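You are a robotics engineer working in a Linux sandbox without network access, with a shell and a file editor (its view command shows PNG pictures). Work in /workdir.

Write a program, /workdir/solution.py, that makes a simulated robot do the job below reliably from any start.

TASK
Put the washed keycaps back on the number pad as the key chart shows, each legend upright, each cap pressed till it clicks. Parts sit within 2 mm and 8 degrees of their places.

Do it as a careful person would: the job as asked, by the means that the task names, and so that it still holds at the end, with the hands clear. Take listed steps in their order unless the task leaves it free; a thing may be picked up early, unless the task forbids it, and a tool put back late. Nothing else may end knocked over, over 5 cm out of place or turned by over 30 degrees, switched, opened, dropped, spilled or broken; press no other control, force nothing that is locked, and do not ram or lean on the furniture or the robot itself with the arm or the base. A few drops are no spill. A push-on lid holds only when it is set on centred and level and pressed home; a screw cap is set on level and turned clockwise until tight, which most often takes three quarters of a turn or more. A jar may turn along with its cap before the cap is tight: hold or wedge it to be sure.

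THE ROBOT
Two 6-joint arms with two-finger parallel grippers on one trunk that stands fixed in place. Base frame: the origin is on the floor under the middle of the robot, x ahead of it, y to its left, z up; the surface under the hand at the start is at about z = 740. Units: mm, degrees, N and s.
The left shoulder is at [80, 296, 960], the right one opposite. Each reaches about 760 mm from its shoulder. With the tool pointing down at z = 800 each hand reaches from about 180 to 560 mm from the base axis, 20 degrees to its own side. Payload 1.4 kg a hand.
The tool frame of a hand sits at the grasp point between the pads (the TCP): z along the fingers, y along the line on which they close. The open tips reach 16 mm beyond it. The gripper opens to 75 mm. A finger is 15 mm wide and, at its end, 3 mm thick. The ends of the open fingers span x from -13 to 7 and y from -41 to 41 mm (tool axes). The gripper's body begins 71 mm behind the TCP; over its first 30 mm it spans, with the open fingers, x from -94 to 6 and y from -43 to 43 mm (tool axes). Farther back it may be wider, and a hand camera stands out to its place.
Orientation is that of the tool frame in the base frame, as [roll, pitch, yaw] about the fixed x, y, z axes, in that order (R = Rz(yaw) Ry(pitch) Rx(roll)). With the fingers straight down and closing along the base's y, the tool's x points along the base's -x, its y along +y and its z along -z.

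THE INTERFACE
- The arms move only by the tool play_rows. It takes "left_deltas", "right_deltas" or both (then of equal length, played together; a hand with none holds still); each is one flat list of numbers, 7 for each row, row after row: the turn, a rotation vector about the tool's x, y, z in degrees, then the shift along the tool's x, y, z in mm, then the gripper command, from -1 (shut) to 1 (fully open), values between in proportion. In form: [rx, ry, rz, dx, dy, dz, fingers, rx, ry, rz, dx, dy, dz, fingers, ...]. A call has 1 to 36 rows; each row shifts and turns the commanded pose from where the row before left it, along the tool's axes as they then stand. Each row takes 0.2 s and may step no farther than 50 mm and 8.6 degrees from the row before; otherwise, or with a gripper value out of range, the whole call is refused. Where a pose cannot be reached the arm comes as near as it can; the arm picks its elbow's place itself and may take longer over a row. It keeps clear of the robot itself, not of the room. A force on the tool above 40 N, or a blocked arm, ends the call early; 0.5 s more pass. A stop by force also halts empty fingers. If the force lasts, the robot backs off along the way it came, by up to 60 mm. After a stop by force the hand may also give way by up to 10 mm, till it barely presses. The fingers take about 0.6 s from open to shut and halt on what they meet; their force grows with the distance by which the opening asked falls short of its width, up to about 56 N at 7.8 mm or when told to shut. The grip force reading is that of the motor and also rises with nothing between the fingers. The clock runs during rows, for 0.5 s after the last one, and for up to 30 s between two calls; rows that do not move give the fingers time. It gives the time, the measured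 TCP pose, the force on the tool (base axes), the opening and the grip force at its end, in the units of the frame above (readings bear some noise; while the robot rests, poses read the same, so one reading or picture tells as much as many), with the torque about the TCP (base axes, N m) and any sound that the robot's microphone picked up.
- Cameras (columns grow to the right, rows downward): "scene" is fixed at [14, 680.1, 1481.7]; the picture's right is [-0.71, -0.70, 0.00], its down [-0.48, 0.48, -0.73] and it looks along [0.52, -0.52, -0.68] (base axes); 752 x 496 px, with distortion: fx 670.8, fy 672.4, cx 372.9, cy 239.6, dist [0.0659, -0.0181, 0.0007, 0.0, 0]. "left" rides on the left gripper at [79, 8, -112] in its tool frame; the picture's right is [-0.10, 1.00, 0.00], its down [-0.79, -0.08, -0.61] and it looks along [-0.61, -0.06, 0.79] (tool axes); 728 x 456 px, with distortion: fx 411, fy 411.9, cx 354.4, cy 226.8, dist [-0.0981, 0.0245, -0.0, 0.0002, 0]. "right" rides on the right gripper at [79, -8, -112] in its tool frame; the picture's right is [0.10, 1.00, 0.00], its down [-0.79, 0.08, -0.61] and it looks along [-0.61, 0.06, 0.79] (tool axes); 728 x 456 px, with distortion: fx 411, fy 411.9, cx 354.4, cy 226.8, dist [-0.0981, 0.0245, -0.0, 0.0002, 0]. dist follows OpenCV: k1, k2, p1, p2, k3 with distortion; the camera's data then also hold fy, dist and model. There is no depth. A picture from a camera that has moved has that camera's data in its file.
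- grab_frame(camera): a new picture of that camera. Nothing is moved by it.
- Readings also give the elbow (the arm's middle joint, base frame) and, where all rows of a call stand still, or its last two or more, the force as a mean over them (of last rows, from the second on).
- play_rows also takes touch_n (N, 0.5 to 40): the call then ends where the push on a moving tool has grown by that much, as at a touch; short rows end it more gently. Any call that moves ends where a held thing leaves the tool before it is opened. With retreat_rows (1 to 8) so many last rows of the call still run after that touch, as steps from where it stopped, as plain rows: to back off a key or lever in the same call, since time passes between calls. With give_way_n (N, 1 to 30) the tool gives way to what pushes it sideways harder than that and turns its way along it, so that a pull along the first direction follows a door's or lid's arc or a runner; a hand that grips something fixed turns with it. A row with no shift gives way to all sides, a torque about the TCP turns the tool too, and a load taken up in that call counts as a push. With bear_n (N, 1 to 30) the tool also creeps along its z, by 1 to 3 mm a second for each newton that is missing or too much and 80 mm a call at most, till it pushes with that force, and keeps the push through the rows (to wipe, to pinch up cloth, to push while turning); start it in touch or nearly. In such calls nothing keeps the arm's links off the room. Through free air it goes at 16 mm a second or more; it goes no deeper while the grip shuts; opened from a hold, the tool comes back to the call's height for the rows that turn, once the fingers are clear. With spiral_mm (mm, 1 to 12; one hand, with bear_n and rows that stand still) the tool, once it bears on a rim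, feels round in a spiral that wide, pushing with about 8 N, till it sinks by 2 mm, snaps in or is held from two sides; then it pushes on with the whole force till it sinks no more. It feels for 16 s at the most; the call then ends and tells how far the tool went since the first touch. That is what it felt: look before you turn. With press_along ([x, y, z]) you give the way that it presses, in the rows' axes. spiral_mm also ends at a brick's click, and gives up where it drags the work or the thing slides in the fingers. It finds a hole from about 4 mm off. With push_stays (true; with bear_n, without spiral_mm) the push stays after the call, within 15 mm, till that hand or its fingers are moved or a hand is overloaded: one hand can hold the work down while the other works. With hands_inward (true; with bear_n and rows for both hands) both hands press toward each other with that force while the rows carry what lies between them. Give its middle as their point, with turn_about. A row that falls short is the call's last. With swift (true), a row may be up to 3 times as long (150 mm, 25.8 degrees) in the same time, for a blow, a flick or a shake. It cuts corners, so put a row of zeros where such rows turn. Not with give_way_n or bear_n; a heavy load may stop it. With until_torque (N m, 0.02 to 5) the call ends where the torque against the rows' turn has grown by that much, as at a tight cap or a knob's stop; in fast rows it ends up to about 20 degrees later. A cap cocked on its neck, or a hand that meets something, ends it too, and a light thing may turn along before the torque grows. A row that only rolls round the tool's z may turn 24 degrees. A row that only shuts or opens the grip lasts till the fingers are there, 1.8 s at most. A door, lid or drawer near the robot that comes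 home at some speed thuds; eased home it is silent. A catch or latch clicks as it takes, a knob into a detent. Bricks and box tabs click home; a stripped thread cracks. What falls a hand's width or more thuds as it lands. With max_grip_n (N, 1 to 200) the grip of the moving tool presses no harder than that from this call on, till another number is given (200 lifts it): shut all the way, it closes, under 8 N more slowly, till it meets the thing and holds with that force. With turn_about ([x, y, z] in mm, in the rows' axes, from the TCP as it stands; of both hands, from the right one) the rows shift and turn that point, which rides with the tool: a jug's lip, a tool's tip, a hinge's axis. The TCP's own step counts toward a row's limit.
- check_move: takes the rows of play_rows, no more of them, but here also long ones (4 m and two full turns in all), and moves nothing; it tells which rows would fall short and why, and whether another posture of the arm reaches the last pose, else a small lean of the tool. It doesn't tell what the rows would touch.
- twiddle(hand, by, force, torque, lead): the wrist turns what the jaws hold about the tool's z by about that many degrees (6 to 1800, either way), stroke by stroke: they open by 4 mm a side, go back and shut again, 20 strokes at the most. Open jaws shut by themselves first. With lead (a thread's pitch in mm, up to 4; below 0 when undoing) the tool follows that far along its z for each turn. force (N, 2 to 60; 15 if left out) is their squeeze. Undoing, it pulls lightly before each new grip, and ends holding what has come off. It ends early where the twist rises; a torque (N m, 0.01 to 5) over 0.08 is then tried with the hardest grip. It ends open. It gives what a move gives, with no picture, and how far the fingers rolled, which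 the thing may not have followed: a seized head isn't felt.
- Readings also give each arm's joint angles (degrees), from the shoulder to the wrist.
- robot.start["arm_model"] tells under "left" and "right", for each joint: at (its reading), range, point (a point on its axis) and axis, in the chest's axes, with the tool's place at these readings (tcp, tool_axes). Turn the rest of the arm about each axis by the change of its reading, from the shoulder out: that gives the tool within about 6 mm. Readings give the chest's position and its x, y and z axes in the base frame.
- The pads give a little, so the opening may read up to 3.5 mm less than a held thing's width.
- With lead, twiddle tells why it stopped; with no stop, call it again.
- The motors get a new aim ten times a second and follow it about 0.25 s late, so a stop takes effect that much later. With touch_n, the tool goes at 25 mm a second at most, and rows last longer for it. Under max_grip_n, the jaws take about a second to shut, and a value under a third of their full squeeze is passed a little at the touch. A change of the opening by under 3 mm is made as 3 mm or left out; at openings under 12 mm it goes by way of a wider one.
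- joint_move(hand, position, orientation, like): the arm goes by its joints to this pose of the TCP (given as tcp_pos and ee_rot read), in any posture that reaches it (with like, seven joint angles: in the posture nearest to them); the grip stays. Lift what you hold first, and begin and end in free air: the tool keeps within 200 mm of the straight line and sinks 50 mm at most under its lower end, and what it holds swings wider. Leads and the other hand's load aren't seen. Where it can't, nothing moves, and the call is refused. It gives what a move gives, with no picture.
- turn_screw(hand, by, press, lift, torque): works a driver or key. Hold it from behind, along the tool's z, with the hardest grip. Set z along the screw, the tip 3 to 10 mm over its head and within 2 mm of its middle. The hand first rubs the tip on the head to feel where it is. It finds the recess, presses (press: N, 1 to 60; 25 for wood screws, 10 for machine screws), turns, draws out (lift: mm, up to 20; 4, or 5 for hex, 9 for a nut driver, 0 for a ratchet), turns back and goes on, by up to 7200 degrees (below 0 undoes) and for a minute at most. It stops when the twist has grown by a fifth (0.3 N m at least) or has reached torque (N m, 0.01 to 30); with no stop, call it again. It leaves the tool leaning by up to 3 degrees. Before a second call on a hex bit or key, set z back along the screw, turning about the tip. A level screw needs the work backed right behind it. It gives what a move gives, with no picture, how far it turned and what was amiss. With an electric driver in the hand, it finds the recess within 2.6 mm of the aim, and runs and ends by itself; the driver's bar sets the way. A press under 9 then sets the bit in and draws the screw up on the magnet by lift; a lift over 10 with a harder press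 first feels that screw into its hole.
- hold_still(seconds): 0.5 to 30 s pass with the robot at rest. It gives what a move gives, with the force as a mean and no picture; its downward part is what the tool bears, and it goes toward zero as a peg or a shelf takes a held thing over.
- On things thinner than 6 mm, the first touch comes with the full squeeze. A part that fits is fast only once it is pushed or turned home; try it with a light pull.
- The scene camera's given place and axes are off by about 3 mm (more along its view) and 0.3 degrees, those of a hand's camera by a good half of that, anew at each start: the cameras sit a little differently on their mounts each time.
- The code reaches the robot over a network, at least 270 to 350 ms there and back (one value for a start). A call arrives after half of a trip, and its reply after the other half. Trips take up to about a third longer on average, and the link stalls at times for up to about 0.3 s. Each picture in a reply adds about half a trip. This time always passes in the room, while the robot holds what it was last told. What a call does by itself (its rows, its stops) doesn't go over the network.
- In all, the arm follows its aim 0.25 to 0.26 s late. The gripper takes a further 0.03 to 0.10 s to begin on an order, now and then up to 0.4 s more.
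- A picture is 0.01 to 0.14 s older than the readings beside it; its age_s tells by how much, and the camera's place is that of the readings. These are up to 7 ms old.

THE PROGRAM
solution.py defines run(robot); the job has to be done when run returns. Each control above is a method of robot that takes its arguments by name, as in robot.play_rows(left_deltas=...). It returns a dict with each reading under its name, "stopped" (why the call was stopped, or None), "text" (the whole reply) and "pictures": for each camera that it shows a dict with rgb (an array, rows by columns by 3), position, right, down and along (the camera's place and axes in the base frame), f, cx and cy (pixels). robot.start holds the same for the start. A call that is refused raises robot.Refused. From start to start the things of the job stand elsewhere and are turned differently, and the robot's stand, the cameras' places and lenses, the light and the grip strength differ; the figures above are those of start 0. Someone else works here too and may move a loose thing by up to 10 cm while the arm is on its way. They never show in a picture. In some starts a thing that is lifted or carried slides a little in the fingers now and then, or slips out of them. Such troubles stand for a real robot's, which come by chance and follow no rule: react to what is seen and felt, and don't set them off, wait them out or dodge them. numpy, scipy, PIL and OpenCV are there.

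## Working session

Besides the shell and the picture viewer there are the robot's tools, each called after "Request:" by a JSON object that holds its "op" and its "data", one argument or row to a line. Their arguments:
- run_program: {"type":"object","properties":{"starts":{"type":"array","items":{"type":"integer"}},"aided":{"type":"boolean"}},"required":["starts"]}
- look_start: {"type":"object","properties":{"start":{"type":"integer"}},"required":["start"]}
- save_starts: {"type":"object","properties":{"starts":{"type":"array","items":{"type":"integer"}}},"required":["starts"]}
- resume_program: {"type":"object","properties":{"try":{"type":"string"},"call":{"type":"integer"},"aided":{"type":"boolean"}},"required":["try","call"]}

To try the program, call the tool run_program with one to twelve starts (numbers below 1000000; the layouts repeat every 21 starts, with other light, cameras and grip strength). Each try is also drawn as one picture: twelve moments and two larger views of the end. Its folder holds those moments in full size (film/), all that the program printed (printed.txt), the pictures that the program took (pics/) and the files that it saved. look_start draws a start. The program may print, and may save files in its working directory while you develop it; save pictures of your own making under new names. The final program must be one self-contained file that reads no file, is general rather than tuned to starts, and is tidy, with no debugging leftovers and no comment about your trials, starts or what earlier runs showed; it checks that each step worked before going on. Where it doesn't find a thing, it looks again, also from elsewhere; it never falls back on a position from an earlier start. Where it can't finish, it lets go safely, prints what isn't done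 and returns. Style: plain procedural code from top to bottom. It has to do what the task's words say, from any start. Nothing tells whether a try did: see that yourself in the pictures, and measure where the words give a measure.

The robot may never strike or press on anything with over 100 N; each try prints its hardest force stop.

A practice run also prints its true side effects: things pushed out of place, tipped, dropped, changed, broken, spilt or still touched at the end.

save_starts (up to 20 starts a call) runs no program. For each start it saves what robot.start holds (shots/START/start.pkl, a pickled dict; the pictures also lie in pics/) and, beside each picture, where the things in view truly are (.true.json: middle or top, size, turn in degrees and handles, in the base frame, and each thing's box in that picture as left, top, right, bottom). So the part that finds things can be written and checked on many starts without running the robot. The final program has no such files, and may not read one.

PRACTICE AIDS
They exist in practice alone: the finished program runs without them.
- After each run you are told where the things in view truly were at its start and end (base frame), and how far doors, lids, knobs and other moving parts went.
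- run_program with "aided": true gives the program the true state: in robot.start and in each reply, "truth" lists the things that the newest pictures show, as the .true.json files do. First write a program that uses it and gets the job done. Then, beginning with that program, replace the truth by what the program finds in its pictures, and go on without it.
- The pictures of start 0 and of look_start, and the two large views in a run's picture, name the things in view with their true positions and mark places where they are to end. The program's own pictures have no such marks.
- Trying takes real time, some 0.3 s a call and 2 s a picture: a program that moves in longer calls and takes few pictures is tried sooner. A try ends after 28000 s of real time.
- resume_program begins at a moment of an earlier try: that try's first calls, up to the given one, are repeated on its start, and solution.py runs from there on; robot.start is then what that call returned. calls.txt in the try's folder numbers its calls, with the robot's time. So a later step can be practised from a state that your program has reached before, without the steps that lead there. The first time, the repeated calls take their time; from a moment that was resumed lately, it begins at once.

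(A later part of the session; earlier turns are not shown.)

```bash
cd /workdir && cat src/e_legend.py src/f_world.py
```

```text
# ---------------------------------------------------------------- reading legends

# Each legend as pen strokes, in tenths of a millimetre to the right of and above the cap's middle.
STROKES = {
    "Num": "-49,-15 -49,18 -26,-15 -26,18 | -13,9 -12,-12 -5,-14 4,-13 4,9 | 18,-15 19,8 33,7 33,-15 | 33,7 47,8 49,-15",
    "/": "-7,-36 7,36",
    "*": "-2,15 -2,28 | -17,18 -2,15 12,18 | -11,2 -2,15 7,2",
    "-": "-28,15 30,15",
    "+": "-29,6 29,6 | 0,-23 0,35",
    ".": "0,-28 0,-30",
    "Enter": "-34,14 -51,14 -51,-13 -34,-13 | -51,1 -36,1 | -22,-14 -22,5 -6,5 -6,-14 | 7,12 7,-14 "
             "| 32,-12 20,-12 20,4 32,4 35,-3 20,-3 | 46,-13 46,6 51,7",
    "0": "0,33 13,28 19,10 19,-10 13,-28 0,-33 -13,-28 -19,-10 -19,10 -13,28 0,33",
    "1": "-15,24 3,33 3,-31 | -16,-31 21,-31",
    "2": "-19,21 -9,31 5,31 17,22 13,6 -14,-19 -21,-32 19,-32",
    "3": "-18,23 -9,32 10,31 19,19 9,1 -2,1 | 9,1 20,-16 14,-30 -7,-33 -20,-22",
    "4": "13,-32 13,32 5,29 -25,-17 22,-17",
    "5": "17,33 -15,33 -17,2 3,7 17,3 22,-16 12,-30 -6,-32 -19,-23",
    "6": "16,25 2,33 -13,27 -20,6 -16,-25 -1,-33 16,-28 19,-8 11,3 -3,4 -20,-5 | -25,-50 25,-50",
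    "7": "-19,32 22,32 0,-8 -6,-33",
    "8": "0,2 13,7 19,21 9,33 -9,33 -19,21 -13,7 0,2 15,-4 21,-19 11,-32 -11,-32 -21,-19 -15,-4 0,2",
    "9": "-19,-24 -6,-32 12,-27 20,-2 14,27 0,34 -17,29 -21,9 -11,-4 8,-3 19,8 | -25,-50 25,-50"}
KEYS = list(CHART)
UNLIKELY = 40.0


def drawn_legend(key):
    """A key's legend at four pixels to the millimetre."""
    ink = np.zeros((720, 720), np.uint8)
    for stroke in STROKES[key].split("|"):
        points = np.array([point.split(",") for point in stroke.split()], int) * (4, -4) + 360
        cv2.polylines(ink, [points], False, 255, 30 if key in ("Num", "Enter", "*") else 46)
    ink = cv2.resize(ink, (72, 72), interpolation=cv2.INTER_AREA).astype(np.float32)
    return (ink + ink[::-1, ::-1]) / 2 if key in ("0", "/") else ink


LEGENDS = {key: drawn_legend(key) for key in KEYS}
SHIFTS = np.dstack(np.meshgrid(*[np.arange(-12, 13)] * 2, indexing="ij"))


def top_face(picture, T, kind):
    """The ink on the top of the cap at T without its shading, how the camera blurs it, and how much it can tell."""
    steps = (23.5 - np.arange(48)) / 4
    points = apply(T, np.dstack([*np.meshgrid(steps, steps, indexing="ij"), np.full((48, 48), CAP_HEIGHT)]))
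    grey = sampled(picture, picture["rgb"].mean(2), points)
    ink, shading = -np.log(grey + 5) if colour_of(kind) == LIGHT else grey, norm(T[:3, 3]) / 30
    pixels = project(picture, points)
    spread = np.c_[pixels[25, 24] - pixels[24, 24], pixels[24, 25] - pixels[24, 24]]
    blur = np.exp(-0.5 * np.square(SHIFTS[4:-4, 4:-4] @ spread.T / 0.8).sum(2)).astype(np.float32)
    return SimpleNamespace(ink=ink - cv2.GaussianBlur(ink, (0, 0), shading), shading=shading, blur=blur,
                           worth=min(abs(np.linalg.det(spread)) * 150, 60))


def likeness(face, key, quarter):
    """How well a face matches a legend turned by so many quarters, at each of the shifts."""
    legend = cv2.filter2D(np.rot90(LEGENDS[key], quarter), -1, face.blur)
    legend -= cv2.GaussianBlur(legend, (0, 0), face.shading)
    return np.maximum(cv2.matchTemplate(legend, face.ink, cv2.TM_CCOEFF_NORMED), 0)


def legend_shift(face, key, quarter=0, least=0.68):
    """How far from its place on the face the legend appears, ahead and aside; very far if it does not."""
    match = likeness(face, key, quarter)
    S.match = match.max(), SHIFTS.reshape(-1, 2)[match.argmax()] / 4  #DEV
    return SHIFTS.reshape(-1, 2)[match.argmax()] / 4 if match.max() > least else np.full(2, 99.0)


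def read_legend(face, kind):
    """For each key and quarter turn: how unlikely it is that the face shows that legend. None if it shows none."""
    doubt = np.full((len(KEYS), 4), np.inf)
    for i, key in enumerate(KEYS):
        for quarter in range(4):
            if colour_of(key) == colour_of(kind) and (np.roll(extra_size(key), quarter) == extra_size(kind)).all():
                doubt[i, quarter] = (face.worth * np.log(1.02 - likeness(face, key, quarter) ** 2)
                                     + 0.35 * np.square(SHIFTS).sum(2)).min()
    i, quarter = divmod(doubt.argmin(), 4)
    return np.minimum(doubt - doubt.min(), UNLIKELY) if norm(legend_shift(face, KEYS[i], quarter)) < 1.5 else None


# ---------------------------------------------------------------- keeping track of the things

CELL = 2.5
MAP = np.dstack(np.meshgrid(np.arange(50, 950, CELL), np.arange(-600, 750, CELL), TABLE_Z, indexing="ij"))
COARSE = MAP[::6, ::6]
PAD_MAP = np.dstack(np.meshgrid(np.arange(-80, 90, 0.5), np.arange(-70, 70, 0.5), 26, indexing="ij"))


def in_view(picture, points, hidden=None):
    """The share of these points, given in the camera's frame, that the picture shows."""
    shown = np.ones(picture["rgb"].shape[:2]) if hidden is None else ~hidden
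    return sampled(picture, shown, points.reshape(1, -1, 3)).mean()


def see_pad(hand, picture, front):
    """Fit the pad where it is expected or, failing that, wherever it is. Gives its pose in the camera's frame."""
    model, T = pad_model(S.seated), inv(camera_pose(hand)) @ pad_pose()
    good = lambda seen: seen.share > 0.66 - 0.008 * len(S.seated) and seen.count > 150
    if S.pad_found:
        shown = in_view(picture, apply(T, [seat(key)[:3, 3] for key in KEYS]), outline_mask(picture, joined(front)[0]))
        if shown < 0.3 or T[2, 3] > 420:
            return None
        seen = fit(picture, slid(picture, T, model, front, 30), model, front, (3, 3, 3, 8, 8, 8))
        print("      pad %.2f %d shown %.1f" % (seen.share, seen.count, shown), difference(camera_pose(hand) @ seen.T, pad_pose()))  #DEV
        if good(seen):
            S.doubt[PAD_STATE, PAD_STATE] += np.diag(np.square([0.3, 0.3, 0.15]))
            learn(hand, seen, on_pad=True)
            return seen.T
        if seen.share > 0.45 or seen.points < 300:
            return None
        S.pad_found = False
    seen = search_pad(hand, picture, front)
    print("      search %.2f %d" % (seen.share, seen.count), six(camera_pose(hand) @ seen.T))  #DEV
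    if not good(seen):
        return None
    T = camera_pose(hand) @ seen.T
    S.state[PAD_STATE], S.pad_found = (T[0, 3], T[1, 3], yaw_of(T)), True
    S.doubt[PAD_STATE, PAD_STATE] += np.diag(np.square([50, 50, 20]))
    learn(hand, seen, on_pad=True)
    return seen.T


def add_reading(cap, picture, T, hidden):
    """Read the legend of a cap that stands at T in the camera's frame, if its top is in plain view."""
    face = apply(T, [(x, y, CAP_HEIGHT) for x in (-5, 0, 5) for y in (-5, 0, 5)])
    doubt = read_legend(top_face(picture, T, cap.kind), cap.kind) if in_view(picture, face, hidden) > 0.99 else None
    if doubt is not None:
        total = np.minimum(cap.doubt, 0.75 * UNLIKELY) + doubt
        cap.doubt, cap.read = total - total.min(), True


def model_of(cap, T):
    return placed(T, cap_model(cap.kind, cap.roll))


def forget(cap):
    S.caps = [other for other in S.caps if other is not cap]


def is_listed(cap):
    return any(other is cap for other in S.caps)


def lose(cap, T):
    """Forget a cap, and mark the mat around T for a new search."""
    print("   LOSE", cap.key, cap.roll, T[:3, 3])  #DEV
    forget(cap)
    if cap.read or cap.roll:
        S.unknown[norm(COARSE[..., :2] - T[:2, 3], axis=2) < 130] = 3


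def is_steep(T):
    """Does the camera look down steeply on what stands at T in its frame?"""
    return -T[:3, 2] @ T[:3, 3] > 0.65 * norm(T[:3, 3])


def is_on_pad(T):
    return S.pad_found and (abs(apply(inv(pad_pose()), T[:3, 3])[:2] - (5, 0)) < (64, 48)).all()


def new_cap(kind, roll, T):
    doubt = np.array([[10.0 * (colour_of(key) != colour_of(kind))] * 4 for key in KEYS])
    return SimpleNamespace(kind=kind, roll=roll, T=T, doubt=doubt, key=None, seen=None,
                           read=False, steep=False, distance=np.inf)


def note_cap(hand, picture, seen, cap, hidden):
    """Enter a fitted cap in the list of loose caps; cap is the entry that it is thought to belong to."""
    T, distance = camera_pose(hand) @ seen.T, norm(seen.T[:3, 3]) + (0 if seen.whole else 300)
    twist = lambda: wrap(yaw_of(T) - yaw_of(cap.T), symmetry(cap.kind, cap.roll))
    if cap is not None and ((seen.kind, seen.roll) != (cap.kind, cap.roll) or abs(twist()) > 20):
        if distance > max(cap.distance, 220):
            return
        forget(cap)
    if not is_listed(cap):
        cap = new_cap(seen.kind, seen.roll, T)
        S.caps.append(cap)
    yaw = yaw_of(cap.T) + twist()
    if distance < cap.distance + 60 or distance < 220:
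        cap.T, cap.distance = flat(*T[:2, 3], yaw), distance
    cap.seen, cap.steep = seen.T @ flat(0, 0, yaw - yaw_of(T), 0), cap.steep or distance < 260 and is_steep(seen.T)
    if seen.share > 0.6 and not cap.roll:
        add_reading(cap, picture, cap.seen, hidden)


def follow_cap(picture, to_camera, cap, front):
    """Fit a listed cap where it is expected, if that is near and in view."""
    T, model = to_camera @ cap.T, cap_model(cap.kind, cap.roll)
    if T[2, 3] > 250 or in_view(picture, apply(T, model[0])) < 0.7:
        return None
    others = front + [model_of(other, to_camera @ other.T) for other in S.caps
                      if other is not cap and norm(other.T - cap.T) < 60]
    seen = fit_cap(picture, slid(picture, T, model, others, 18), cap.kind, cap.roll, others, (1.5, 1.5, 6, 4, 4, 4))
    seen.whole, seen.cap = True, cap
    trusted = cap.read or cap.roll and not is_steep(T)
    return seen if seen.count > 25 and seen.share > (0.6 if trusted else 0.85) else None


def see_caps(hand, picture, front):
    """Follow the listed caps, find those that are new in the picture, and forget those whose places are bare."""
    to_camera, hidden = inv(camera_pose(hand)), outline_mask(picture, joined(front)[0])
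    followed = []
    for cap in sorted(S.caps, key=lambda cap: (not cap.read, cap.distance)):
        cap.seen, seen = None, follow_cap(picture, to_camera, cap, front)
        if seen is not None and any(norm((seen.T - other.T)[:3, 3]) < 13 for other in followed):
            forget(cap)
        elif seen is not None:
            followed.append(seen)
    found = find_caps(hand, picture, front + [model_of(seen, seen.T) for seen in followed])
    for seen in followed + found:
        if seen.whole and seen.share > 0.75 and not seen.roll:
            learn(hand, seen)
    for seen in followed:
        note_cap(hand, picture, seen, seen.cap, hidden)
    to_camera = inv(camera_pose(hand))
    for seen in found:
        gap = lambda cap: norm((cap.T - camera_pose(hand) @ seen.T)[:2, 3])
        near = [cap for cap in S.caps if gap(cap) < (22 if cap.seen is None else 13)]
        if all(cap.seen is None for cap in near) and not is_on_pad(camera_pose(hand) @ seen.T):
            note_cap(hand, picture, seen, min(near, key=gap, default=None), hidden)
    bare, around = ~picture["things"] & ~hidden, block((0, 0), 7, 4, 0, CAP_HEIGHT)
    for cap in S.caps:
        if cap.seen is None and in_view(picture, apply(to_camera @ cap.T, around), ~bare) > 0.95:
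            lose(cap, cap.T)
    points = apply(to_camera, MAP)
    S.bare |= (sampled(picture, bare, points) > 0.99) & (points[..., 2] < 600)


def felt_height(hand, cap):
    """How high on its tapered sides the fingers hold the cap, by how far they have closed."""
    extra = extra_size(cap.kind)[abs(cap.grip[:2, 1]).argmax()]
    return (17.95 + 2 * extra - S.reading[hand + "_width"] - 0.016 * S.reading[hand + "_finger_force"]) / 0.4


def squared(grip):
    """The grip after the shut fingers have centred the cap and turned its sides parallel to their faces."""
    twist = np.degrees(np.arctan2(-grip[0, 1], grip[1, 1]))
    R, tip = turn((0, 0, -wrap(twist, 90))) @ grip[:3, :3], apply(grip, TIP)
    tip[abs(R[:2, 1]).argmax()] = 0
    return frame(R, tip - R @ TIP)


def see_held(hand, picture, cap, others):
    """Check by its legend that the held cap has not moved; if it has, or is newly gripped, measure how it is held."""
    i, quarter = divmod(cap.doubt.argmin(), 4)
    mark = lambda T: legend_shift(top_face(picture, T, cap.kind), KEYS[i], quarter, 0.3)
    cap.seen = T = inv(cap.grip @ S.mount[hand])
    if cap.roll or cap.mark is not None and norm(mark(T) - cap.mark) < 0.6:
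        print("      held", S.match, "w", S.reading[hand + "_width"])  #DEV
        return
    print("      moved?", mark(T), S.match[0], cap.mark, "tip", apply(cap.grip, TIP), "felt %.1f" % felt_height(hand, cap))  #DEV
    spread = (2.5, 2.5, 2.5, 1.2, 1.2, 1.2) if cap.mark is None else (6, 6, 6, 2, 2, 2)
    seen = fit_cap(picture, slid(picture, T, cap_model(cap.kind), others, 15), cap.kind, UPRIGHT, others, spread)
    slope = -seen.T[:3, 2] @ seen.T[:3, 3] / norm(seen.T[:3, 3])
    excess = felt_height(hand, cap) - apply(inv(S.mount[hand] @ seen.T), TIP)[2]
    grip = squared(inv(S.mount[hand] @ farther(seen.T, excess * slope / (slope ** 2 + 0.18))))
    cap.seen = inv(grip @ S.mount[hand])
    print("      REFIT %.2f %d" % (seen.share, seen.count), "turn", six(cap.grip @ S.mount[hand] @ cap.seen)[:3], "tip", apply(inv(S.mount[hand] @ cap.seen), TIP), "excess %.1f" % excess, mark(cap.seen), S.match[0])  #DEV
    if seen.share > 0.55 and abs(excess) < 2.2 and norm(mark(cap.seen)) < 2.1:
        cap.grip, cap.mark = grip, mark(cap.seen)
    else:
        cap.seen = None


def look(hand):
    """Take a picture and bring all that is known up to date."""
    picture = snapshot(hand)
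    if S.reading[hand + "_width"] > 70:
        calibrate(hand, picture)
    front = [own_gripper(hand)]
    held = [] if S.held is None else [model_of(S.held, inv(S.held.grip @ S.mount[hand]))]
    S.pad_seen = see_pad(hand, picture, front + held)
    if S.pad_found:
        T = inv(camera_pose(hand)) @ pad_pose() if S.pad_seen is None else S.pad_seen
        front.append(placed(T, pad_model(S.seated)))
    if held:
        see_held(hand, picture, S.held, front)
    see_caps(hand, picture, front + held)
    name_caps()
    return picture


def name_caps():
    """Give each loose upright cap the key that fits best with all the legends read."""
    for cap in S.caps:
        cap.key = None
    caps = [cap for cap in S.caps if not cap.roll and (cap.read or cap.distance < 420)]
    keys = [key for key in KEYS if key not in S.seated and (S.held is None or key != S.held.key)]
    if caps and keys:
        doubts = [[cap.doubt[KEYS.index(key)].min() + cap.distance / 200 + 3 * (not cap.read) for key in keys]
                  for cap in caps]
        for i, j in zip(*linear_sum_assignment(doubts)):
            caps[i].key = keys[j]


def sits_on_stem(picture, key):
    """Does the key's legend stand upright in its place on the pad?"""
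    return norm(legend_shift(top_face(picture, S.pad_seen @ seat(key), key), key, least=0.55)) < 2


def stem_shows(picture, key):
    points = apply(S.pad_seen @ seat(key), [[(x, y, 0) for x in (-1, 0, 1) for y in (-1, 0, 1)]])
    red, green, blue = sampled(picture, picture["rgb"], points).mean((0, 1))
    return red > 1.5 * green and blue > 0.7 * green


def pad_from_above(hand, picture):
    """The picture of the pad as if taken from straight above, and where it shows neither the hand nor a listed cap."""
    points = apply(S.pad_seen, PAD_MAP)
    known = [own_gripper(hand)] + [model_of(cap, cap.seen) for cap in S.caps if cap.seen is not None]
    return SimpleNamespace(hand=hand, rgb=sampled(picture, picture["rgb"], points),
                           shown=sampled(picture, ~outline_mask(picture, joined(known)[0], 4), points) > 0.99,
                           things=sampled(picture, picture["things"], points) > 0.5)


def stray_points(now, before):
    """Points on whatever has come to lie on the pad between two pictures of it; None if nothing has."""
    change = norm(cv2.GaussianBlur(now.rgb - before.rgb, (0, 0), 1.5), axis=2)
    mask = ((change > 15) & now.shown & before.shown & now.things).astype(np.uint8)
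    for operation, size in ((cv2.MORPH_OPEN, 3), (cv2.MORPH_CLOSE, 13), (cv2.MORPH_OPEN, 15)):
        mask = cv2.morphologyEx(mask, operation, cv2.getStructuringElement(cv2.MORPH_ELLIPSE, (size, size)))
    labels = cv2.connectedComponents(mask)[1]
    areas = np.bincount(labels.ravel(), mask.ravel()) / 4
    print("  stray area", areas.max())  #DEV
    if areas.max() < 100:
        return None
    points, camera = PAD_MAP[labels == areas.argmax()], inv(S.pad_seen)[:3, 3]
    heights = height_map(placed(pad_pose(), pad_model(S.seated))[0])[tuple(cells(apply(pad_pose(), points)).T)]
    level = np.percentile(heights, 80) + 6
    return apply(pad_pose(), camera + (points - camera) * (level - camera[2]) / (points[0, 2] - camera[2]))


def upright_turns(cap):
    """The turns about its own axis after which the cap's frame may point to the top of its legend."""
    doubt = np.zeros(4) if cap.key is None else cap.doubt[KEYS.index(cap.key)]
    return [90 * quarter for quarter in np.argsort(doubt) if doubt[quarter] < doubt.min() + 6]


def is_sure(cap):
    others = [cap.doubt[i].min() for i, key in enumerate(KEYS) if key != cap.key and key not in S.seated]
    turns = upright_turns(cap)
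    return (cap.doubt[KEYS.index(cap.key)].min() + 12 < min(others, default=UNLIKELY)
            and (len(turns) == 1 or cap.key in ("0", "/", "+")))
```

```bash
cd /workdir && cat src/g_plan.py
```

```text
# ---------------------------------------------------------------- planning

JOINT_LOW = np.array([-100, -60, 24, -82, 25, -112])
JOINT_HIGH = np.array([100, 112, 165, 82, 155, 112])
TRUNK_X = 205
GRIP_HEIGHT, LOW_GRIP, FINGER_WIDTH = 9.0, 6.0, 11.7
WALL = 1000


def cells(points):
    return np.clip(((points[..., :2] - MAP[0, 0, :2]) / CELL).round().astype(int), 0, np.array(MAP.shape[:2]) - 1)


def height_map(solids):
    heights = np.zeros(MAP.shape[:2], np.float32)
    for solid in sorted(solids, key=lambda solid: solid[:, 2].max()):
        outline = cv2.convexHull(cells(solid)[:, ::-1].astype(np.int32))
        cv2.fillConvexPoly(heights, outline, solid[:, 2].max() - TABLE_Z)
    return heights


def obstacles(margin, without=None):
    """A map of how high things stand on the table. Wide areas at the back where no mat was seen count as walls."""
    pad = pad_pose()
    unseen = ~S.bare & (MAP[..., 0] > 600) & (norm(MAP - pad[:3, 3], axis=2) > 80)
    walls = cv2.morphologyEx(unseen.astype(np.uint8), cv2.MORPH_OPEN, np.ones((25, 25), np.uint8))
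    solids = [model_of(cap, cap.T)[0][0] for cap in S.caps if cap is not without]
    solids += [apply(pad, block((5, 0), (63, 47), (63, 47), 0, PLATE_Z)),
               apply(pad, block((0, 0), (48, 38), (48, 38), 0, SEAT_Z + CAP_HEIGHT))]
    disc = lambda radius: cv2.getStructuringElement(cv2.MORPH_ELLIPSE, (2 * round(radius / CELL) + 1,) * 2)
    return cv2.dilate(height_map(solids), disc(margin)), cv2.dilate(walls, disc(12))


def along_edges(solids):
    solids = np.asarray(solids)
    parts = np.linspace(0, 1, 6)[:, None, None, None]
    return (solids[:, EDGES[:, 0]] * parts + solids[:, EDGES[:, 1]] * (1 - parts)).reshape(-1, 3)


@cache
def hand_points(hand, opening):
    """Points on the fingers, the gripper's body, the wrist and the camera, in the tool frame."""
    return along_edges([*gripper_model(opening)[0][:4], block((-44, 0), (50, 48), (50, 48), -101, -62),
                        block((-44, 0), 36, 36, -190, -101), apply(pose(MOUNT[hand]), block((0, 0), 23, 23, -25, 2))])


def clearance(points, room):
    """How far the lowest of these points stays above what is under it. The wall at the back leans away."""
    heights, walls = room
    above = points[:, 2] - TABLE_Z
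    if walls[tuple(cells(points - np.outer(above, (0.25, 0, 0))).T)].any():
        return -WALL
    return (above - heights[tuple(cells(points).T)]).min()


def strain(hand, T):
    """How awkward the arm's posture is with the tool at T; infinite where it cannot get there."""
    q = inverse(hand, T)
    if (q > JOINT_LOW - 15).all() and (q < JOINT_HIGH + 15).all():
        q = joints_for(hand, T)
    if (q < JOINT_LOW).any() or (q > JOINT_HIGH).any() or (forward(hand, q)[0] @ S.mount[hand])[0, 3] < TRUNK_X:
        return np.inf
    return (q[5] / 90) ** 2 + ((q[4] - 90) / 45) ** 2 + (max(55 - q[2], 0) / 12) ** 2 + (max(abs(q[3]) - 60, 0) / 20) ** 2


def wide_opening(cap, turned):
    return round(np.ptp(model_of(cap, flat(0, 0, -turned))[0][..., 1]) + 17)


def heel(tilt):
    """How far the fingers' other corners lie below their tips when the tool leans inwards."""
    return FINGER_WIDTH * np.sin(np.radians(max(-tilt, 0)))


def new_grasp(hand, turned, tilt, cost=0, ahead=0, direct=False, release=None):
    """A direct grasp holds the cap high, to seat it; others hold it low, to move it or, by a change of tilt, roll it."""
    low = ahead - 6 * (1 - tilt / 45), LOW_GRIP + heel(tilt)
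    grip = flat(0, 0, turned, 0) @ grip_pose(tilt, *((0, GRIP_HEIGHT) if direct else low))
    return SimpleNamespace(hand=hand, turned=turned, tilt=tilt, cost=cost, grip=grip, direct=direct, release=release)


def seating_grasps(key, turns=(0,)):
    """The grasps with which a cap can be set on this key's stem, easiest first."""
    found = []
    for hand, tilt in product(HANDS, (20, 24, 28, 32, 36)):
        cost = strain(hand, pad_pose() @ seat(key) @ grip_pose(tilt, 0, GRIP_HEIGHT)) + abs(tilt - 28) / 10
        found += [new_grasp(hand, turned, tilt, cost, direct=True) for turned in turns if cost < np.inf]
    return sorted(found, key=lambda grasp: grasp.cost)


def rolling_grasps(cap, hand):
    """Groups of grasps by which a tipped cap can be rolled a quarter turn towards standing upright."""
    forwards, backwards = ((45, -28), (41, -30), (36, -35)), ((-28, 45), (-24, 46), (-18, 48))
    ways = [(0, forwards), (180, backwards)]
    if cap.roll == ON_TOP:
        ways = product(range(0, 360, symmetry(cap.kind, cap.roll)), (forwards, backwards))
    return [[new_grasp(hand, turned, tilt, i / 2, release=release) for i, (tilt, release) in enumerate(tilts)]
            for turned, tilts in ways]


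def moving_grasps(skews, aheads, hand):
    """Groups of grasps by which a cap can be moved; one that stands askew is turned as the fingers close."""
    return [[new_grasp(hand, turned + skew, tilt, 3 + abs(tilt - 22) / 15 + abs(skew) / 10 + abs(ahead) / 4, ahead)
             for tilt, skew, ahead in product((-20, -8, 4, 12, 20, 28, 35, 41, 45, 48), skews, aheads)]
            for turned in (0, 90, 180, 270)]


def easiest(cap, T, room, grasps):
    """The easiest of these grasps by which the cap, standing at T, can be taken. Those tried before count less."""
    best = None
    for grasp in grasps:
        cost = grasp.cost + strain(grasp.hand, T @ grasp.grip) + 1.5 * S.tries[cap.key, grasp.hand, grasp.turned, grasp.tilt]
        if cost < (np.inf if best is None else best.cost):
            sight = np.linspace(TIP, MOUNT[grasp.hand][3:], 20)
            points = np.r_[hand_points(grasp.hand, wide_opening(cap, grasp.turned)), sight]
            if clearance(apply(T @ grasp.grip, points), room) > 4:
                best = SimpleNamespace(**dict(vars(grasp), cost=cost))
    return best


def rolled(cap, grip, tilt):
    """The tool's pose over the place on which it sets the cap down, if it changes to this tilt."""
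    if tilt is None:
        return grip
    T = grip_pose(tilt, 0, 0)
    corners = model_of(cap, T @ inv(grip))[0][0]
    return shift(*-corners[:, :2].mean(0), max(-corners[:, 2].min(), heel(tilt) + 2)) @ T


def set_down_place(cap, hand, grip, room, release):
    """The cost and the pose of a free place for a cap held with this grip, from which it can best be taken next."""
    seating = seating_grasps(cap.key, upright_turns(cap)) if cap.key else []
    grip, then = rolled(cap, grip, release), seating[0] if seating else new_grasp(hand, 0, 45)
    free = cv2.distanceTransform((room[0] == 0).astype(np.uint8), cv2.DIST_L2, 3) * CELL * S.bare
    options = []
    for spot in np.array(list(product(range(270, 500, 30), range(-120, 440, 30))), float):
        wide = free[tuple(cells(spot))] - extra_size(cap.kind).max()
        cost = (norm(spot - cap.T[:2, 3]) + norm(spot - pad_pose()[:2, 3])) / 200 + max(35 - wide, 0) / 8
        for T in (flat(*spot, yaw) for yaw in range(0, 360, 20) if wide > 20):
            q = inverse(hand, T @ grip)
            if (q > JOINT_LOW + 5).all() and (q < JOINT_HIGH - 5).all():
                after = inverse(then.hand, T @ then.grip)
                beyond = np.maximum(JOINT_LOW + 10 - after, after - JOINT_HIGH + 10).max()
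                options.append((cost + (q[5] / 90) ** 2 + (after[5] / 90) ** 2 + (10 if beyond > 0 else 0)
                                + (max(60 - min(q[2], after[2]), 0) / 12) ** 2, T))
    best = np.inf, None
    for cost, T in sorted(options, key=lambda option: option[0])[:200]:
        if cost > best[0]:
            break
        if strain(hand, T @ grip) < np.inf and clearance(apply(T @ grip, hand_points(hand, 54)), room) > 1:
            best = min(best, (cost + (0 if easiest(cap, T, room, [then]) else 10), T), key=lambda option: option[0])
    return best


def best_grasp(cap):
    """The grasp that takes the cap straight to its stem or, failing that, to a better place or way up on the mat."""
    room = obstacles(4, cap)
    best = easiest(cap, cap.T, room, seating_grasps(cap.key, upright_turns(cap)) if cap.key else [])
    if best is not None and best.cost < 6:
        return best
    stages = [partial(rolling_grasps, cap)] if cap.roll else []
    stages += [partial(moving_grasps, [0], [0]), partial(moving_grasps, (0, 14, -14, 28, -28), (0, 4, -7))]
    for stage in stages:
        for grasp in (easiest(cap, cap.T, room, group) for hand in HANDS for group in stage(hand)):
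            if grasp is not None:
                grasp.cost += set_down_place(cap, grasp.hand, squared(grasp.grip), room, grasp.release)[0]
                best = grasp if grasp.cost < (np.inf if best is None else best.cost) else best
        if best is not None:
            return best
    return None


def heading_to(hand, place):
    x, y = place[:2] - arm_base(hand)[:2]
    return np.degrees(np.arctan2(y, x))


def best_rake(cap):
    """For a cap that cannot be gripped: a hand, and a pose of its shut fingers flat behind the cap, to draw it near."""
    room, options = obstacles(4, cap), []
    for hand, skew, side, tilt, beyond in product(HANDS, (0, 20, -20), (90, -90), (30, 40, 50, 55, 60), (16, 10, 4)):
        along = flat(*cap.T[:2, 3], heading_to(hand, cap.T[:3, 3]) + skew)
        R = turn((0, 180 - tilt, 0)) @ turn((0, 0, side))
        T = along @ frame(R, (beyond, 0, 7) - R @ (0, 0, TIP[2]))
        cost = strain(hand, T) + tilt / 30 + abs(skew) / 20 + (16 - beyond) * 0.7
        points = np.r_[hand_points(hand, 0), apply(inv(T) @ along, [(0, y, 4) for y in (-9, 0, 9)])]
        way = -45 * along[:3, 0]
        if cost < np.inf and all(clearance(apply(T, points) + way * part, room) > 2 for part in (0, 0.25, 0.5, 0.75, 1)):
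            options.append(SimpleNamespace(cost=cost, hand=hand, T=T, way=way))
    return min(options, key=lambda option: option.cost, default=None)


def best_pinch(points):
    """A grasp of the thing that covers these points on the pad, with the fingertips just over the stems and keys."""
    heights = cv2.dilate(height_map(placed(pad_pose(), pad_model(S.seated))[0]), np.ones((3, 3), np.uint8))
    room, options = (np.maximum(heights, 3), obstacles(4)[1]), []
    for hand, yaw, tilt in product(HANDS, range(0, 360, 15), (8, 20)):
        along = flat(*points[:, :2].mean(0), yaw)
        T, width = along @ grip_pose(tilt, -5, 0), np.ptp(points @ along[:3, 1])
        opening = min(round(width) + 22, 70)
        floor = -min(clearance(apply(T, hand_points(hand, w)), room) for w in range(opening, int(width) - 12, -5))
        T = shift(0, 0, floor + 1.5) @ T
        cost = strain(hand, T) + floor / 2 + width / 2 + tilt / 10 + 3 * S.tries[hand, yaw // 45]
        options.append(SimpleNamespace(cost=cost, hand=hand, yaw=yaw, tilt=tilt, T=T, opening=opening))
    return min((option for option in options if option.cost < 100), key=lambda option: option.cost, default=None)


def close_view(place, hands=HANDS):
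    """A hand and a pose from which its camera sees a place on the table closely and steeply."""
    options = []
    for hand, tilt in product(hands, (8, -8, 20, 32)):
        T = flat(*place[:2], heading_to(hand, place)) @ grip_pose(tilt, -25 - 2.5 * (tilt - 8), 70)
        if clearance(apply(T, hand_points(hand, 75)), obstacles(4)) > 0:
            options.append((strain(hand, T) / 3 + abs(tilt - 8) / 6 + (hand in S.parked), hand, T))
    return min((option for option in options if option[0] < np.inf), key=lambda option: option[0], default=[None] * 3)[1:]


def way_to(hand, T):
    """Joint angles that lead to a pose over all obstacles, drawing the hand in where the wall is near."""
    ends, (heights, walls) = [S.joints[hand], joints_for(hand, T)], obstacles(14)
    room = np.maximum(heights, CAP_HEIGHT), walls
    points = hand_points(hand, round(S.opening[hand] or S.reading[hand + "_width"]))
    if S.held is not None:
        points = np.r_[points, along_edges(model_of(S.held, inv(S.held.grip))[0])]
    for radius in (np.inf, 540, 470, 400):
        stops = list(ends)
        for q in ends:
            tool = pose_at(hand, q)
            out = (tool[:3, 3] - arm_base(hand)) * (1, 1, 0)
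            if norm(out) > radius:
                stops.insert(-1, joints_for(hand, shift(*out * (radius / norm(out) - 1)) @ tool))
        path = stops[:1]
        for start, end in zip(stops, stops[1:]):
            path += eased(start, end, int((abs(end - start) / (4, 4, 5, 5, 6, 7)).max()) + 2)
        gaps = np.array([clearance(apply(pose_at(hand, q), points), room) for q in path])
        if gaps[1:-1].min() > -WALL:
            break
    lifts = maximum_filter1d(np.where(gaps > -WALL, np.maximum(12 - gaps, 0), 0), 5)
    path = [q + (0, lift / forward(hand, q)[1][5, 1], 0, 0, 0, 0) for q, lift in zip(path, lifts)]
    return path + ends[1:]


def go(hand, T):
    renew_aim(hand)
    S.trim, path = np.zeros(6), way_to(hand, T)
    play(hand, path)
    print("      went", S.read[hand][:3, 3] - forward(hand, path[-1])[0][:3, 3], S.joints[hand] - path[-1])  #DEV


def travel(hand, T, opening=None):
    """Bring a hand to a pose, with the other one out of the way."""
    for other in set(HANDS) - {hand} - S.parked:
        park(other)
    if opening is not None:
        S.opening[hand] = opening
    go(hand, T)


def over_table(hand, heading, radius, tilt, height):
    return flat(*arm_base(hand)[:2], heading) @ shift(radius, 0, 0) @ grip_pose(tilt, 0, height)


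def park(hand):
    go(hand, over_table(hand, 35 if hand == "left" else -35, 280, 0, 200))
    S.parked.add(hand)
```

```bash
cd /workdir && cat src/h_act.py src/z_dev.py
```

```text
# ---------------------------------------------------------------- searching the table

def search_area():
    reach = np.min([norm((COARSE - arm_base(hand))[..., :2], axis=2) for hand in HANDS], axis=0)
    return 1.0 * ((reach < 760) & (COARSE[..., 0] > 220) & (abs(COARSE[..., 1] - 80) < 500))


def survey_views():
    """Poses from which to look over the table, and how well each shows each part of it."""
    views = []
    for hand in HANDS:
        picture, mount = S.robot.start["pictures"][hand], pose(MOUNT[hand])
        shown = ~outline_mask(picture, apply(inv(mount), gripper_model(75)[0]), 15)
        shown = np.pad(shown[20:-20, 20:-20], 20)
        for inward in range(-24, 41, 8):
            for radius, tilt in ((280, -15), (400, -5), (485, 14), (500, 28)):
                T = over_table(hand, -inward if hand == "left" else inward, radius, tilt, 115)
                points = apply(inv(T @ mount), COARSE)
                sharpness = np.clip((470 - norm(points, axis=2)) / 200, 0, 1)
                views.append(SimpleNamespace(hand=hand, T=T, shows=sampled(picture, shown, points) * sharpness))
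    return views


def views_in_reach():
    return [view for view in S.views if strain(view.hand, view.T) < np.inf]


def look_from(view):
    travel(view.hand, view.T, 75)
    look(view.hand)
    S.unknown *= 1 - 0.85 * view.shows


def look_at(hand, place):
    """Look from where this hand sees a place on the table best."""
    near = norm(COARSE[..., :2] - place, axis=2) < 90
    look_from(max((view for view in views_in_reach() if view.hand == hand), key=lambda view: view.shows[near].sum()))


def explore():
    """Look where most is still unknown; False if no view would show much."""
    def worth(view):
        return (view.shows * S.unknown).sum() * (0.6 if view.hand in S.parked else 1)

    view = max(views_in_reach(), key=lambda view: worth(view) / (1 + norm(view.T[:3, 3] - S.read[view.hand][:3, 3]) / 800))
    print("EXPLORE", view.hand, view.T[:3, 3], "worth %.0f" % worth(view), "caps", len(S.caps))  #DEV
    if worth(view) < 12:
        return False
    look_from(view)
    return True


def find_pad():
    """Look for the pad: first where it was last seen, or else in the middle of the table."""
    place = pad_pose()[:2, 3] if S.state[PAD_STATE].any() else COARSE[S.unknown > 0][:, :2].mean(0)
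    look_at("left", place)
    S.unknown[norm(COARSE[..., :2] - place, axis=2) < 200] += 0 if S.pad_found else 1
    while not S.pad_found and explore():
        pass


def look_closely(place, hands=HANDS):
    hand, T = close_view(place, hands)
    if hand is None:
        return None
    travel(hand, T, 75)
    return look(hand)


def view_pad(hand):
    """Look at the whole pad from above. Gives the picture if the pad was found in it."""
    picture = look_closely(pad_pose()[:3, 3], [hand])
    return None if S.pad_seen is None else picture


def find_caps_missing():
    while sum(cap.distance < 450 for cap in S.caps) < len(KEYS) - len(S.seated) and explore():
        pass


def survey():
    """Find the pad with both hands' cameras, and note how it looks while it is bare."""
    find_pad()
    for hand in ("left", "right") if S.pad_found else ():
        picture = view_pad(hand)
        if picture is not None and S.pad_before is None:
            S.pad_before = pad_from_above(hand, picture)


# ---------------------------------------------------------------- handling a cap

def holding(hand):
    """Is the cap still between the fingers? If not, lift them clear and have it looked for."""
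    if S.held is not None and (S.reading[hand + "_width"] < 9 or "left the tool" in S.reading["text"]):
        print("   DROPPED", S.held.key, true_of_key(S.held.key))  #DEV
        S.held.T = tool_pose(hand) @ shift(*TIP)
        S.mislaid, S.held = S.held, None
        lose(S.mislaid, S.mislaid.T)
        rise(hand, 25)
    return S.held is not None


def hover_over(cap, grasp):
    """Look at a cap from just above until it is clear how to take it. Gives that grasp."""
    for _ in range(3):
        print("  hover", cap.key, grasp.hand, grasp.turned, grasp.tilt, "cost %.1f" % grasp.cost, cap.T[:2, 3], "yaw %.0f" % yaw_of(cap.T), cap.roll, grasp.release)  #DEV
        S.tries[cap.key, grasp.hand, grasp.turned, grasp.tilt] += 1
        travel(grasp.hand, shift(0, 0, 32) @ cap.T @ grasp.grip, wide_opening(cap, grasp.turned))
        key, turns = cap.key, set(upright_turns(cap))
        look(grasp.hand)
        if is_listed(cap) and cap.seen is None:
            lose(cap, cap.T)
        if not is_listed(cap) or cap.key != key:
            return None
        if turns == set(upright_turns(cap)) and easiest(cap, cap.T, obstacles(3, cap), [grasp]):
            return grasp
        grasp = best_grasp(cap)
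        if grasp is None:
            break
    return None


def is_held_high(cap):
    """Is the cap held level and so high on its sides that the fingers will fit between the keys?"""
    ahead, aside, height = apply(cap.grip, TIP)
    return cap.seen is not None and 7.8 < height < 10.2 and abs(ahead + aside) < 3 and abs(cap.grip[2, 1]) < 0.1


def pick(cap, grasp):
    """Take a cap from the mat, checking in pictures where the fingers stand and then how they hold it."""
    hand, along, lift, excess = grasp.hand, flat(0, 0, grasp.turned, 0), 0, 0
    opening, aim = wide_opening(cap, grasp.turned), apply(inv(along) @ grasp.grip, TIP)
    for attempt in range(7):
        reach(hand, shift(0, 0, lift - excess) @ cap.T @ grasp.grip, 9, (1.3, 1.5, 0.6) if grasp.direct else (1.6, 1.8, 1.1))
        look(hand)
        if not is_listed(cap) or cap.seen is None:
            break
        lift = np.clip((camera_pose(hand) @ cap.seen)[2, 3] - TABLE_Z, -4, 4)
        tip = apply(inv(S.mount[hand] @ cap.seen @ along), TIP)
        twist = wrap(yaw_of(inv(cap.T @ along) @ tool_pose(hand)) - 180)
        print("  at cap", tip - aim, "twist %.1f lift %.1f" % (twist, lift))  #DEV
        miss = np.r_[tip - aim + (0, 0, excess), twist] / ((2, 2.2, 0.9, 4) if grasp.direct else (2.5, 2.7, 1.9, 5))
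        if abs(miss).max() > 1 + 0.1 * attempt:
            continue
        send(hand, [0], max_grip_n=FIRM)
        if S.reading[hand + "_width"] > 9:
            R = (inv(cap.T @ along) @ tool_pose(hand))[:3, :3]
            cap.grip, cap.mark = squared(along @ frame(R, tip - R @ TIP)), None
            print("  GRIP h %.1f felt %.1f" % (tip[2], felt_height(hand, cap)), S.reading[hand + "_finger_force"])  #DEV
            see_held(hand, snapshot(hand), cap, [own_gripper(hand)])
            if attempt > 4 or cap.roll or (is_held_high(cap) if grasp.direct else felt_height(hand, cap) < 10):
                forget(cap)
                S.held = cap
                break
            excess = np.clip(0.7 * (felt_height(hand, cap) - tip[2]), -1.5, 1.5)
        send(hand, [opening])
    rise(hand, 22)
    return holding(hand)


def let_go(hand, opening):
    ease_off(hand)
    send(hand, [min(opening, 75)])
    S.held = None
    rise(hand, 30)


def set_down(hand, release=None):
    """Stand the held cap on a free place of the mat, turned for the next grasp; with a new tilt, roll it over."""
    cap = S.held
    for _ in range(3):
        place = set_down_place(cap, hand, cap.grip, obstacles(4), release)[1]
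        if place is None:
            place, release = cap.T, None
        print("  set down", cap.key, hand, place[:2, 3], "yaw %.0f" % yaw_of(place), release)  #DEV
        travel(hand, shift(0, 0, 22) @ place @ rolled(cap, cap.grip, release))
        if not holding(hand):
            return
        look(hand)
        if all(norm((other.T - place)[:2, 3]) > 30 for other in S.caps):
            break
    lower(hand, place @ rolled(cap, cap.grip, release), 6)
    if not holding(hand):
        return
    let_go(hand, S.reading[hand + "_width"] + 22)
    if cap.roll:
        lose(cap, place)
        look_closely(place[:3, 3])
    else:
        cap.T, cap.distance = place, 200
        S.caps.append(cap)


def rake(cap):
    """Draw a cap that cannot be gripped nearer, with the shut fingers."""
    for _ in range(2):
        way = best_rake(cap) if is_listed(cap) else None
        if way is None:
            return
        print("  RAKE", cap.key, way.hand, "cost %.1f" % way.cost, cap.T[:2, 3], apply(way.T, TIP), way.T[:3, 2], true_of_key(cap.key))  #DEV
        travel(way.hand, shift(0, 0, 22) @ way.T, 0)
        look(way.hand)
    reach(way.hand, shift(0, 0, 14) @ way.T, 8, (2, 2, 3))
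    lower(way.hand, way.T, 3)
    play(way.hand, [joints_for(way.hand, shift(*way.way * part - (0, 0, 2)) @ way.T) for part in np.linspace(0.1, 1, 10)])
    rise(way.hand, 30)
    lose(cap, cap.T)
    look_closely(cap.T[:3, 3] + way.way)


# ---------------------------------------------------------------- seating a cap

def can_seat(hand):
    """If the held cap is known for sure and held so that this hand can seat it, turn its frame upright."""
    cap = S.held
    if cap.key is None or not is_held_high(cap) or not is_sure(cap) or not S.pad_found:
        return False
    for turned in upright_turns(cap):
        grip = flat(0, 0, -turned, 0) @ cap.grip
        if abs(wrap(yaw_of(grip) - 180)) < 20 and strain(hand, pad_pose() @ seat(cap.key) @ grip) < np.inf:
            cap.grip, cap.doubt = grip, np.roll(cap.doubt, -turned // 90, axis=1)
            cap.T, cap.mark = cap.T @ flat(0, 0, turned, 0), turn((0, 0, -turned))[:2, :2] @ cap.mark
            return True
    return False


def off_seat(hand):
    """Look, and tell how the held cap is turned and shifted from its seat."""
    look(hand)
    if S.pad_seen is None:
        return None
    off = six(inv(S.held.grip @ S.mount[hand] @ S.pad_seen @ seat(S.held.key)))
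    print("  off seat", off, "F", S.reading[hand + "_force"], true_of_key(S.held.key))  #DEV
    return off


def takes_stem(hand):
    """Under a light push, has the held cap sunk as deep as only its socket allows? Distance is hard to see."""
    known = S.state, S.doubt.copy()
    off = off_seat(hand)
    S.state, S.doubt = known
    if off is None:
        return False
    ray = inv(S.pad_seen @ seat(S.held.key))[:3, 3]
    ray, miss = ray / norm(ray), off[3:] + (0, 0, 2.0)
    return abs(miss @ ray) < 3 and norm(np.cross(miss, ray)) < 1.3


def click(hand):
    """Press harder and harder until a click is heard."""
    for force in (14, 20, 27):
        if "snap" in push(hand, force):
            print("  clicked at", force)  #DEV
            return True
        if S.reading["stopped"]:
            break
    return False


def seat_cap(hand):
    """Set the held cap on its stem and press it till it clicks. The cap stays in the hand if it misses the stem."""
    cap = S.held
    above = lambda height: pad_pose() @ shift(-0.2, 0, height) @ seat(cap.key) @ cap.grip
    travel(hand, above(25))
    mishap(hand)  #DEV
    if holding(hand):
        look(hand)
    for attempt in range(7):
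        if not holding(hand) or not can_seat(hand):
            return
        reach(hand, above(16), 7, (0.8, 0.7, 2))
        off = off_seat(hand) if holding(hand) else None
        if (off is None or not is_held_high(cap) or norm(off[3:5] + (0.2, 0)) > 1.1 + 0.12 * attempt
                or norm(off[:3]) > 4 + 0.3 * attempt):
            continue
        clicked = "snap" in lower(hand, above(0), 7, FIRM)
        if clicked or holding(hand) and takes_stem(hand):
            clicked = clicked or click(hand)
            let_go(hand, max(S.reading[hand + "_width"], 13) + 3.3)
            cap.T = pad_pose()
            if clicked:
                confirm(hand, cap, True)
            else:
                S.mislaid = cap
            return
        print("  NOT SEATED")  #DEV
        if holding(hand):
            ease_off(hand)
            rise(hand, 24)


def confirm(hand, cap, clicked):
    """Check from above that a pressed cap stands on its stem, and note how the pad looks with it."""
    S.seated.add(cap.key)
    picture = view_pad(hand)
    print("  SEATED", cap.key, picture is not None and sits_on_stem(picture, cap.key), "clicked", clicked, S.match, true_of_key(cap.key))  #DEV
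    if picture is None:
        S.pad_before = None
    elif sits_on_stem(picture, cap.key) or clicked and not stem_shows(picture, cap.key):
        S.pad_before = pad_from_above(hand, picture)
    else:
        S.seated.remove(cap.key)
        S.mislaid = cap


def press_from_above(cap):
    """Click a cap that sits loosely on its stem, with the tips of the shut fingers."""
    grasp = seating_grasps(cap.key)[0]
    hand, above = grasp.hand, lambda height: pad_pose() @ seat(cap.key) @ grip_pose(grasp.tilt, 0, CAP_HEIGHT + height)
    travel(hand, above(22), 0)
    for _ in range(2):
        look(hand)
        reach(hand, above(9), 7, (1.2, 1.2, 2))
    clicked = "snap" in lower(hand, above(0), 7) or click(hand)
    print("  PRESSED", cap.key, clicked)  #DEV
    ease_off(hand)
    rise(hand, 30)
    confirm(hand, cap, clicked)


def lift_off(cap, pinch):
    """Take a stray cap off the pad and lay it on the mat."""
    hand = pinch.hand
    print("  PINCH", hand, pinch.yaw, pinch.tilt, pinch.opening, apply(pinch.T, TIP), true_of_key(cap.key))  #DEV
    S.tries[hand, pinch.yaw // 45] += 1
    on_pad = inv(pad_pose()) @ pinch.T
    travel(hand, shift(0, 0, 22) @ pinch.T, pinch.opening)
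    look(hand)
    reach(hand, pad_pose() @ on_pad, 20, (2, 2, 0.8))
    send(hand, [0] * 4, max_grip_n=GENTLE)
    S.held = new_cap(cap.kind, ON_SIDE, pad_pose())
    S.held.grip, S.held.mark = grip_pose(pinch.tilt, -5, 14), None
    if holding(hand):
        rise(hand, 25)
    if holding(hand):
        set_down(hand)


def recover():
    """Deal with a cap that left the hand unseated: on its stem, elsewhere on the pad, or on the mat."""
    cap, S.mislaid = S.mislaid, None
    S.tries["mislaid"] += 1
    hand = S.pad_before.hand if S.pad_before else "left"
    picture = view_pad(hand)
    if picture is not None and cap.key and sits_on_stem(picture, cap.key):
        return press_from_above(cap)
    points = stray_points(pad_from_above(hand, picture), S.pad_before) if picture and S.pad_before else None
    pinch = None if points is None else best_pinch(points)
    if pinch is not None:
        return lift_off(cap, pinch)
    lose(cap, cap.T)
    look_closely(cap.T[:3, 3])


# ---------------------------------------------------------------- the job

ORDER = (None, "-", "*", "/", "Num", "+", "9", "8", "7", "6", "5", "4", "Enter", "3", "2", "1", ".", "0")


def move_next_cap():
    """Do the next thing that brings a cap nearer to its stem, tipped caps first. False if nothing can be done."""
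    name_caps()
    caps = [cap for cap in S.caps if (cap.key or cap.roll) and S.tries[cap.key] < (12 if cap.key else 30)]
    caps.sort(key=lambda cap: ORDER.index(cap.key))
    for cap in caps:
        if cap.roll and not cap.steep:
            cap.steep, S.tries[None] = True, S.tries[None] + 1
            look_closely(cap.T[:3, 3])
            return True
        grasp = best_grasp(cap)
        if grasp is not None:
            print("CAP", cap.key, "time %.0f" % S.reading["time_s"], true_of_key(cap.key))  #DEV
            S.tries[cap.key] += 1
            grasp = hover_over(cap, grasp)
            if grasp is not None and pick(cap, grasp) and can_seat(grasp.hand):
                seat_cap(grasp.hand)
            if S.held is not None:
                set_down(grasp.hand, grasp.release)
            return True
        print("  no grasp for", cap.key, cap.roll, cap.T[:2, 3])  #DEV
    for cap in caps:
        if best_rake(cap) is not None:
            S.tries[cap.key] += 1
            rake(cap)
            return True
    return False


def work():
    """Seat the caps one by one; when none can be taken, search the table anew, three times at the most."""
    searches = 0
    while len(S.seated) < len(KEYS) and searches < 3:
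        checkpoint()  #DEV
        if not S.pad_found:
            find_pad()
        if S.pad_found and S.mislaid is not None and S.tries["mislaid"] < 25:
            recover()
            continue
        find_caps_missing()
        if not (S.pad_found and move_next_cap()) and not explore():
            S.unknown, searches = search_area(), searches + 1
        if len(S.seated) >= STOP_AFTER:  #DEV
            break  #DEV


DEBUG = True
import pickle, time, copy
np.set_printoptions(precision=2, suppress=True, linewidth=200)
LOG = []
WALL_TIME = {}
T0 = time.time()
class Counted:
    def __init__(self, robot, n=0, start=None):
        self.r, self.n, self.Refused, self.truth = robot, n, robot.Refused, robot.start.get("truth")
        self.start = dict(start or {}, **robot.start)
        if start: self.start.update({k: start[k] for k in ("arm_model", "chest position", "pictures")})
    def __getattr__(self, name):
        def call(**k):
            self.n += 1
            if self.n > MAX_CALLS: raise RuntimeError('too many calls')
            t0 = time.time(); r = getattr(self.r, name)(**k); WALL_TIME[name] = WALL_TIME.get(name, 0) + np.array([1, time.time() - t0])
            if r.get("truth"): self.truth = r["truth"]
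            return r
        return call
def true_of(word):
    return [(t["name"][:-7], t.get("centre"), t.get("yaw"), {k: v for k, v in t.items() if k not in ("name", "centre", "yaw", "size", "box")}) for t in S.robot.truth or [] if word in t["name"]]
def trace(hand, n):
    r = S.reading
    extra = [l for l in r["text"].split("\n") if not l.startswith(("left", "right", "chest", "time_s"))]
    print("   #%d t %.0f %s %2d rows p" % (S.robot.n, r["time_s"], hand[0], n), r[hand + "_tcp_pos"], "aim-q", S.aim_joints[hand] - S.joints[hand], "F", r[hand + "_force"], "w", r[hand + "_width"], r[hand + "_finger_force"], extra or "", flush=True)
def keep(hand, picture, reply, tag=""):
    picture["n"] = len(LOG)
    LOG.append(dict(h=hand, pic=dict(reply["pictures"][hand], marks=picture.setdefault("marks", [])), call=S.robot.n, truth=reply.get("truth"), tag=tag, r={k: v for k, v in S.reading.items() if k not in ("pictures", "truth")}, state=S.state.copy(), mount=S.mount[hand].copy(), aim=dict(S.aim_joints), seated=set(S.seated), read=S.read[hand], q=S.joints[hand]))
def plain_start():
    return {k: v for k, v in S.robot.start.items() if k not in ("truth",)}
def dump():
    pickle.dump((plain_start(), LOG), open("log.pkl", "wb"))
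def checkpoint():
    d = {k: v for k, v in vars(S).items() if k != "robot"}
    d["reading"] = {k: v for k, v in S.reading.items() if k not in ("pictures", "truth")}
    d.pop("views", None)
    pickle.dump((plain_start() if not getattr(S, "saved", 0) else None, d), open("ck%d.pkl" % S.robot.n, "wb")); S.saved = S.robot.n if not getattr(S, "saved", 0) else S.saved
    print("checkpoint", S.robot.n, "wall %.0f cpu %.0f" % (time.time() - T0, time.process_time()), WALL_TIME, flush=True)
def restore(robot, folder, n):
    start, d = pickle.load(open("/workdir/runs/%s/ck%d.pkl" % (folder, n), "rb"))
    start = start or pickle.load(open("/workdir/runs/%s/ck%d.pkl" % (folder, d["saved"]), "rb"))[0]
    vars(S).update(d)
    S.robot = Counted(robot, n, start); S.views = survey_views(); S.saved = 0
import builtins
OUT = None
def print(*a, **k):
    global OUT
    if not hasattr(getattr(S, "robot", None), "n"):
        return builtins.print(*a, **k)
    OUT = OUT or open("out.txt", "w")
    k.pop("flush", None)
    builtins.print(*a, **k, file=OUT, flush=True)
np.set_printoptions(legacy="1.25")
STOP_AFTER = 99
MAX_CALLS = 1100
NAMES = dict(zip("0123456789", "zero one two three four five six seven eight nine".split()), **{"Num": "num", "/": "slash", "*": "star", "-": "minus", "+": "plus", "Enter": "enter", ".": "point"})
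def true_of_key(key):
    return [(t["centre"], t["yaw"], t["tilt"], t["foot_top_z"]) for t in S.robot.truth or [] if "keycap" in t["name"] and (NAMES.get(key, "?") in t["name"] or key == "." and "dot" in t["name"])]
def restore_at(robot, folder, n):
    import glob, re
    k = max(x for x in (int(re.findall(r"ck(\d+)", f)[0]) for f in glob.glob("/workdir/runs/%s/ck*.pkl" % folder)) if x <= n)
    restore(robot, folder, k); S.robot.n = n
    if k < n:
        take_reading(robot.start); S.fresh = {h: 0 for h in HANDS}
        S.aim, S.aim_joints = dict(S.read), dict(S.joints)
        S.opening = {h: 0 if S.reading[h + "_finger_force"] > 3 else S.reading[h + "_width"] for h in HANDS}
        S.parked = {h for h in S.parked if S.read[h][2, 3] > 900}
MISHAPS = []
def mishap(hand):
    """dev test of the recovery code: open the fingers over the pad"""
    if MISHAPS and MISHAPS[0][0] <= len(S.seated) and S.held is not None:
        _, dx, dy, dz = MISHAPS.pop(0)
        print("  MISHAP", dx, dy, dz)
        go(hand, shift(dx, dy, dz) @ tool_pose(hand))
        send(hand, [S.reading[hand + "_width"] + 12]); send(hand, [0], max_grip_n=25)
```

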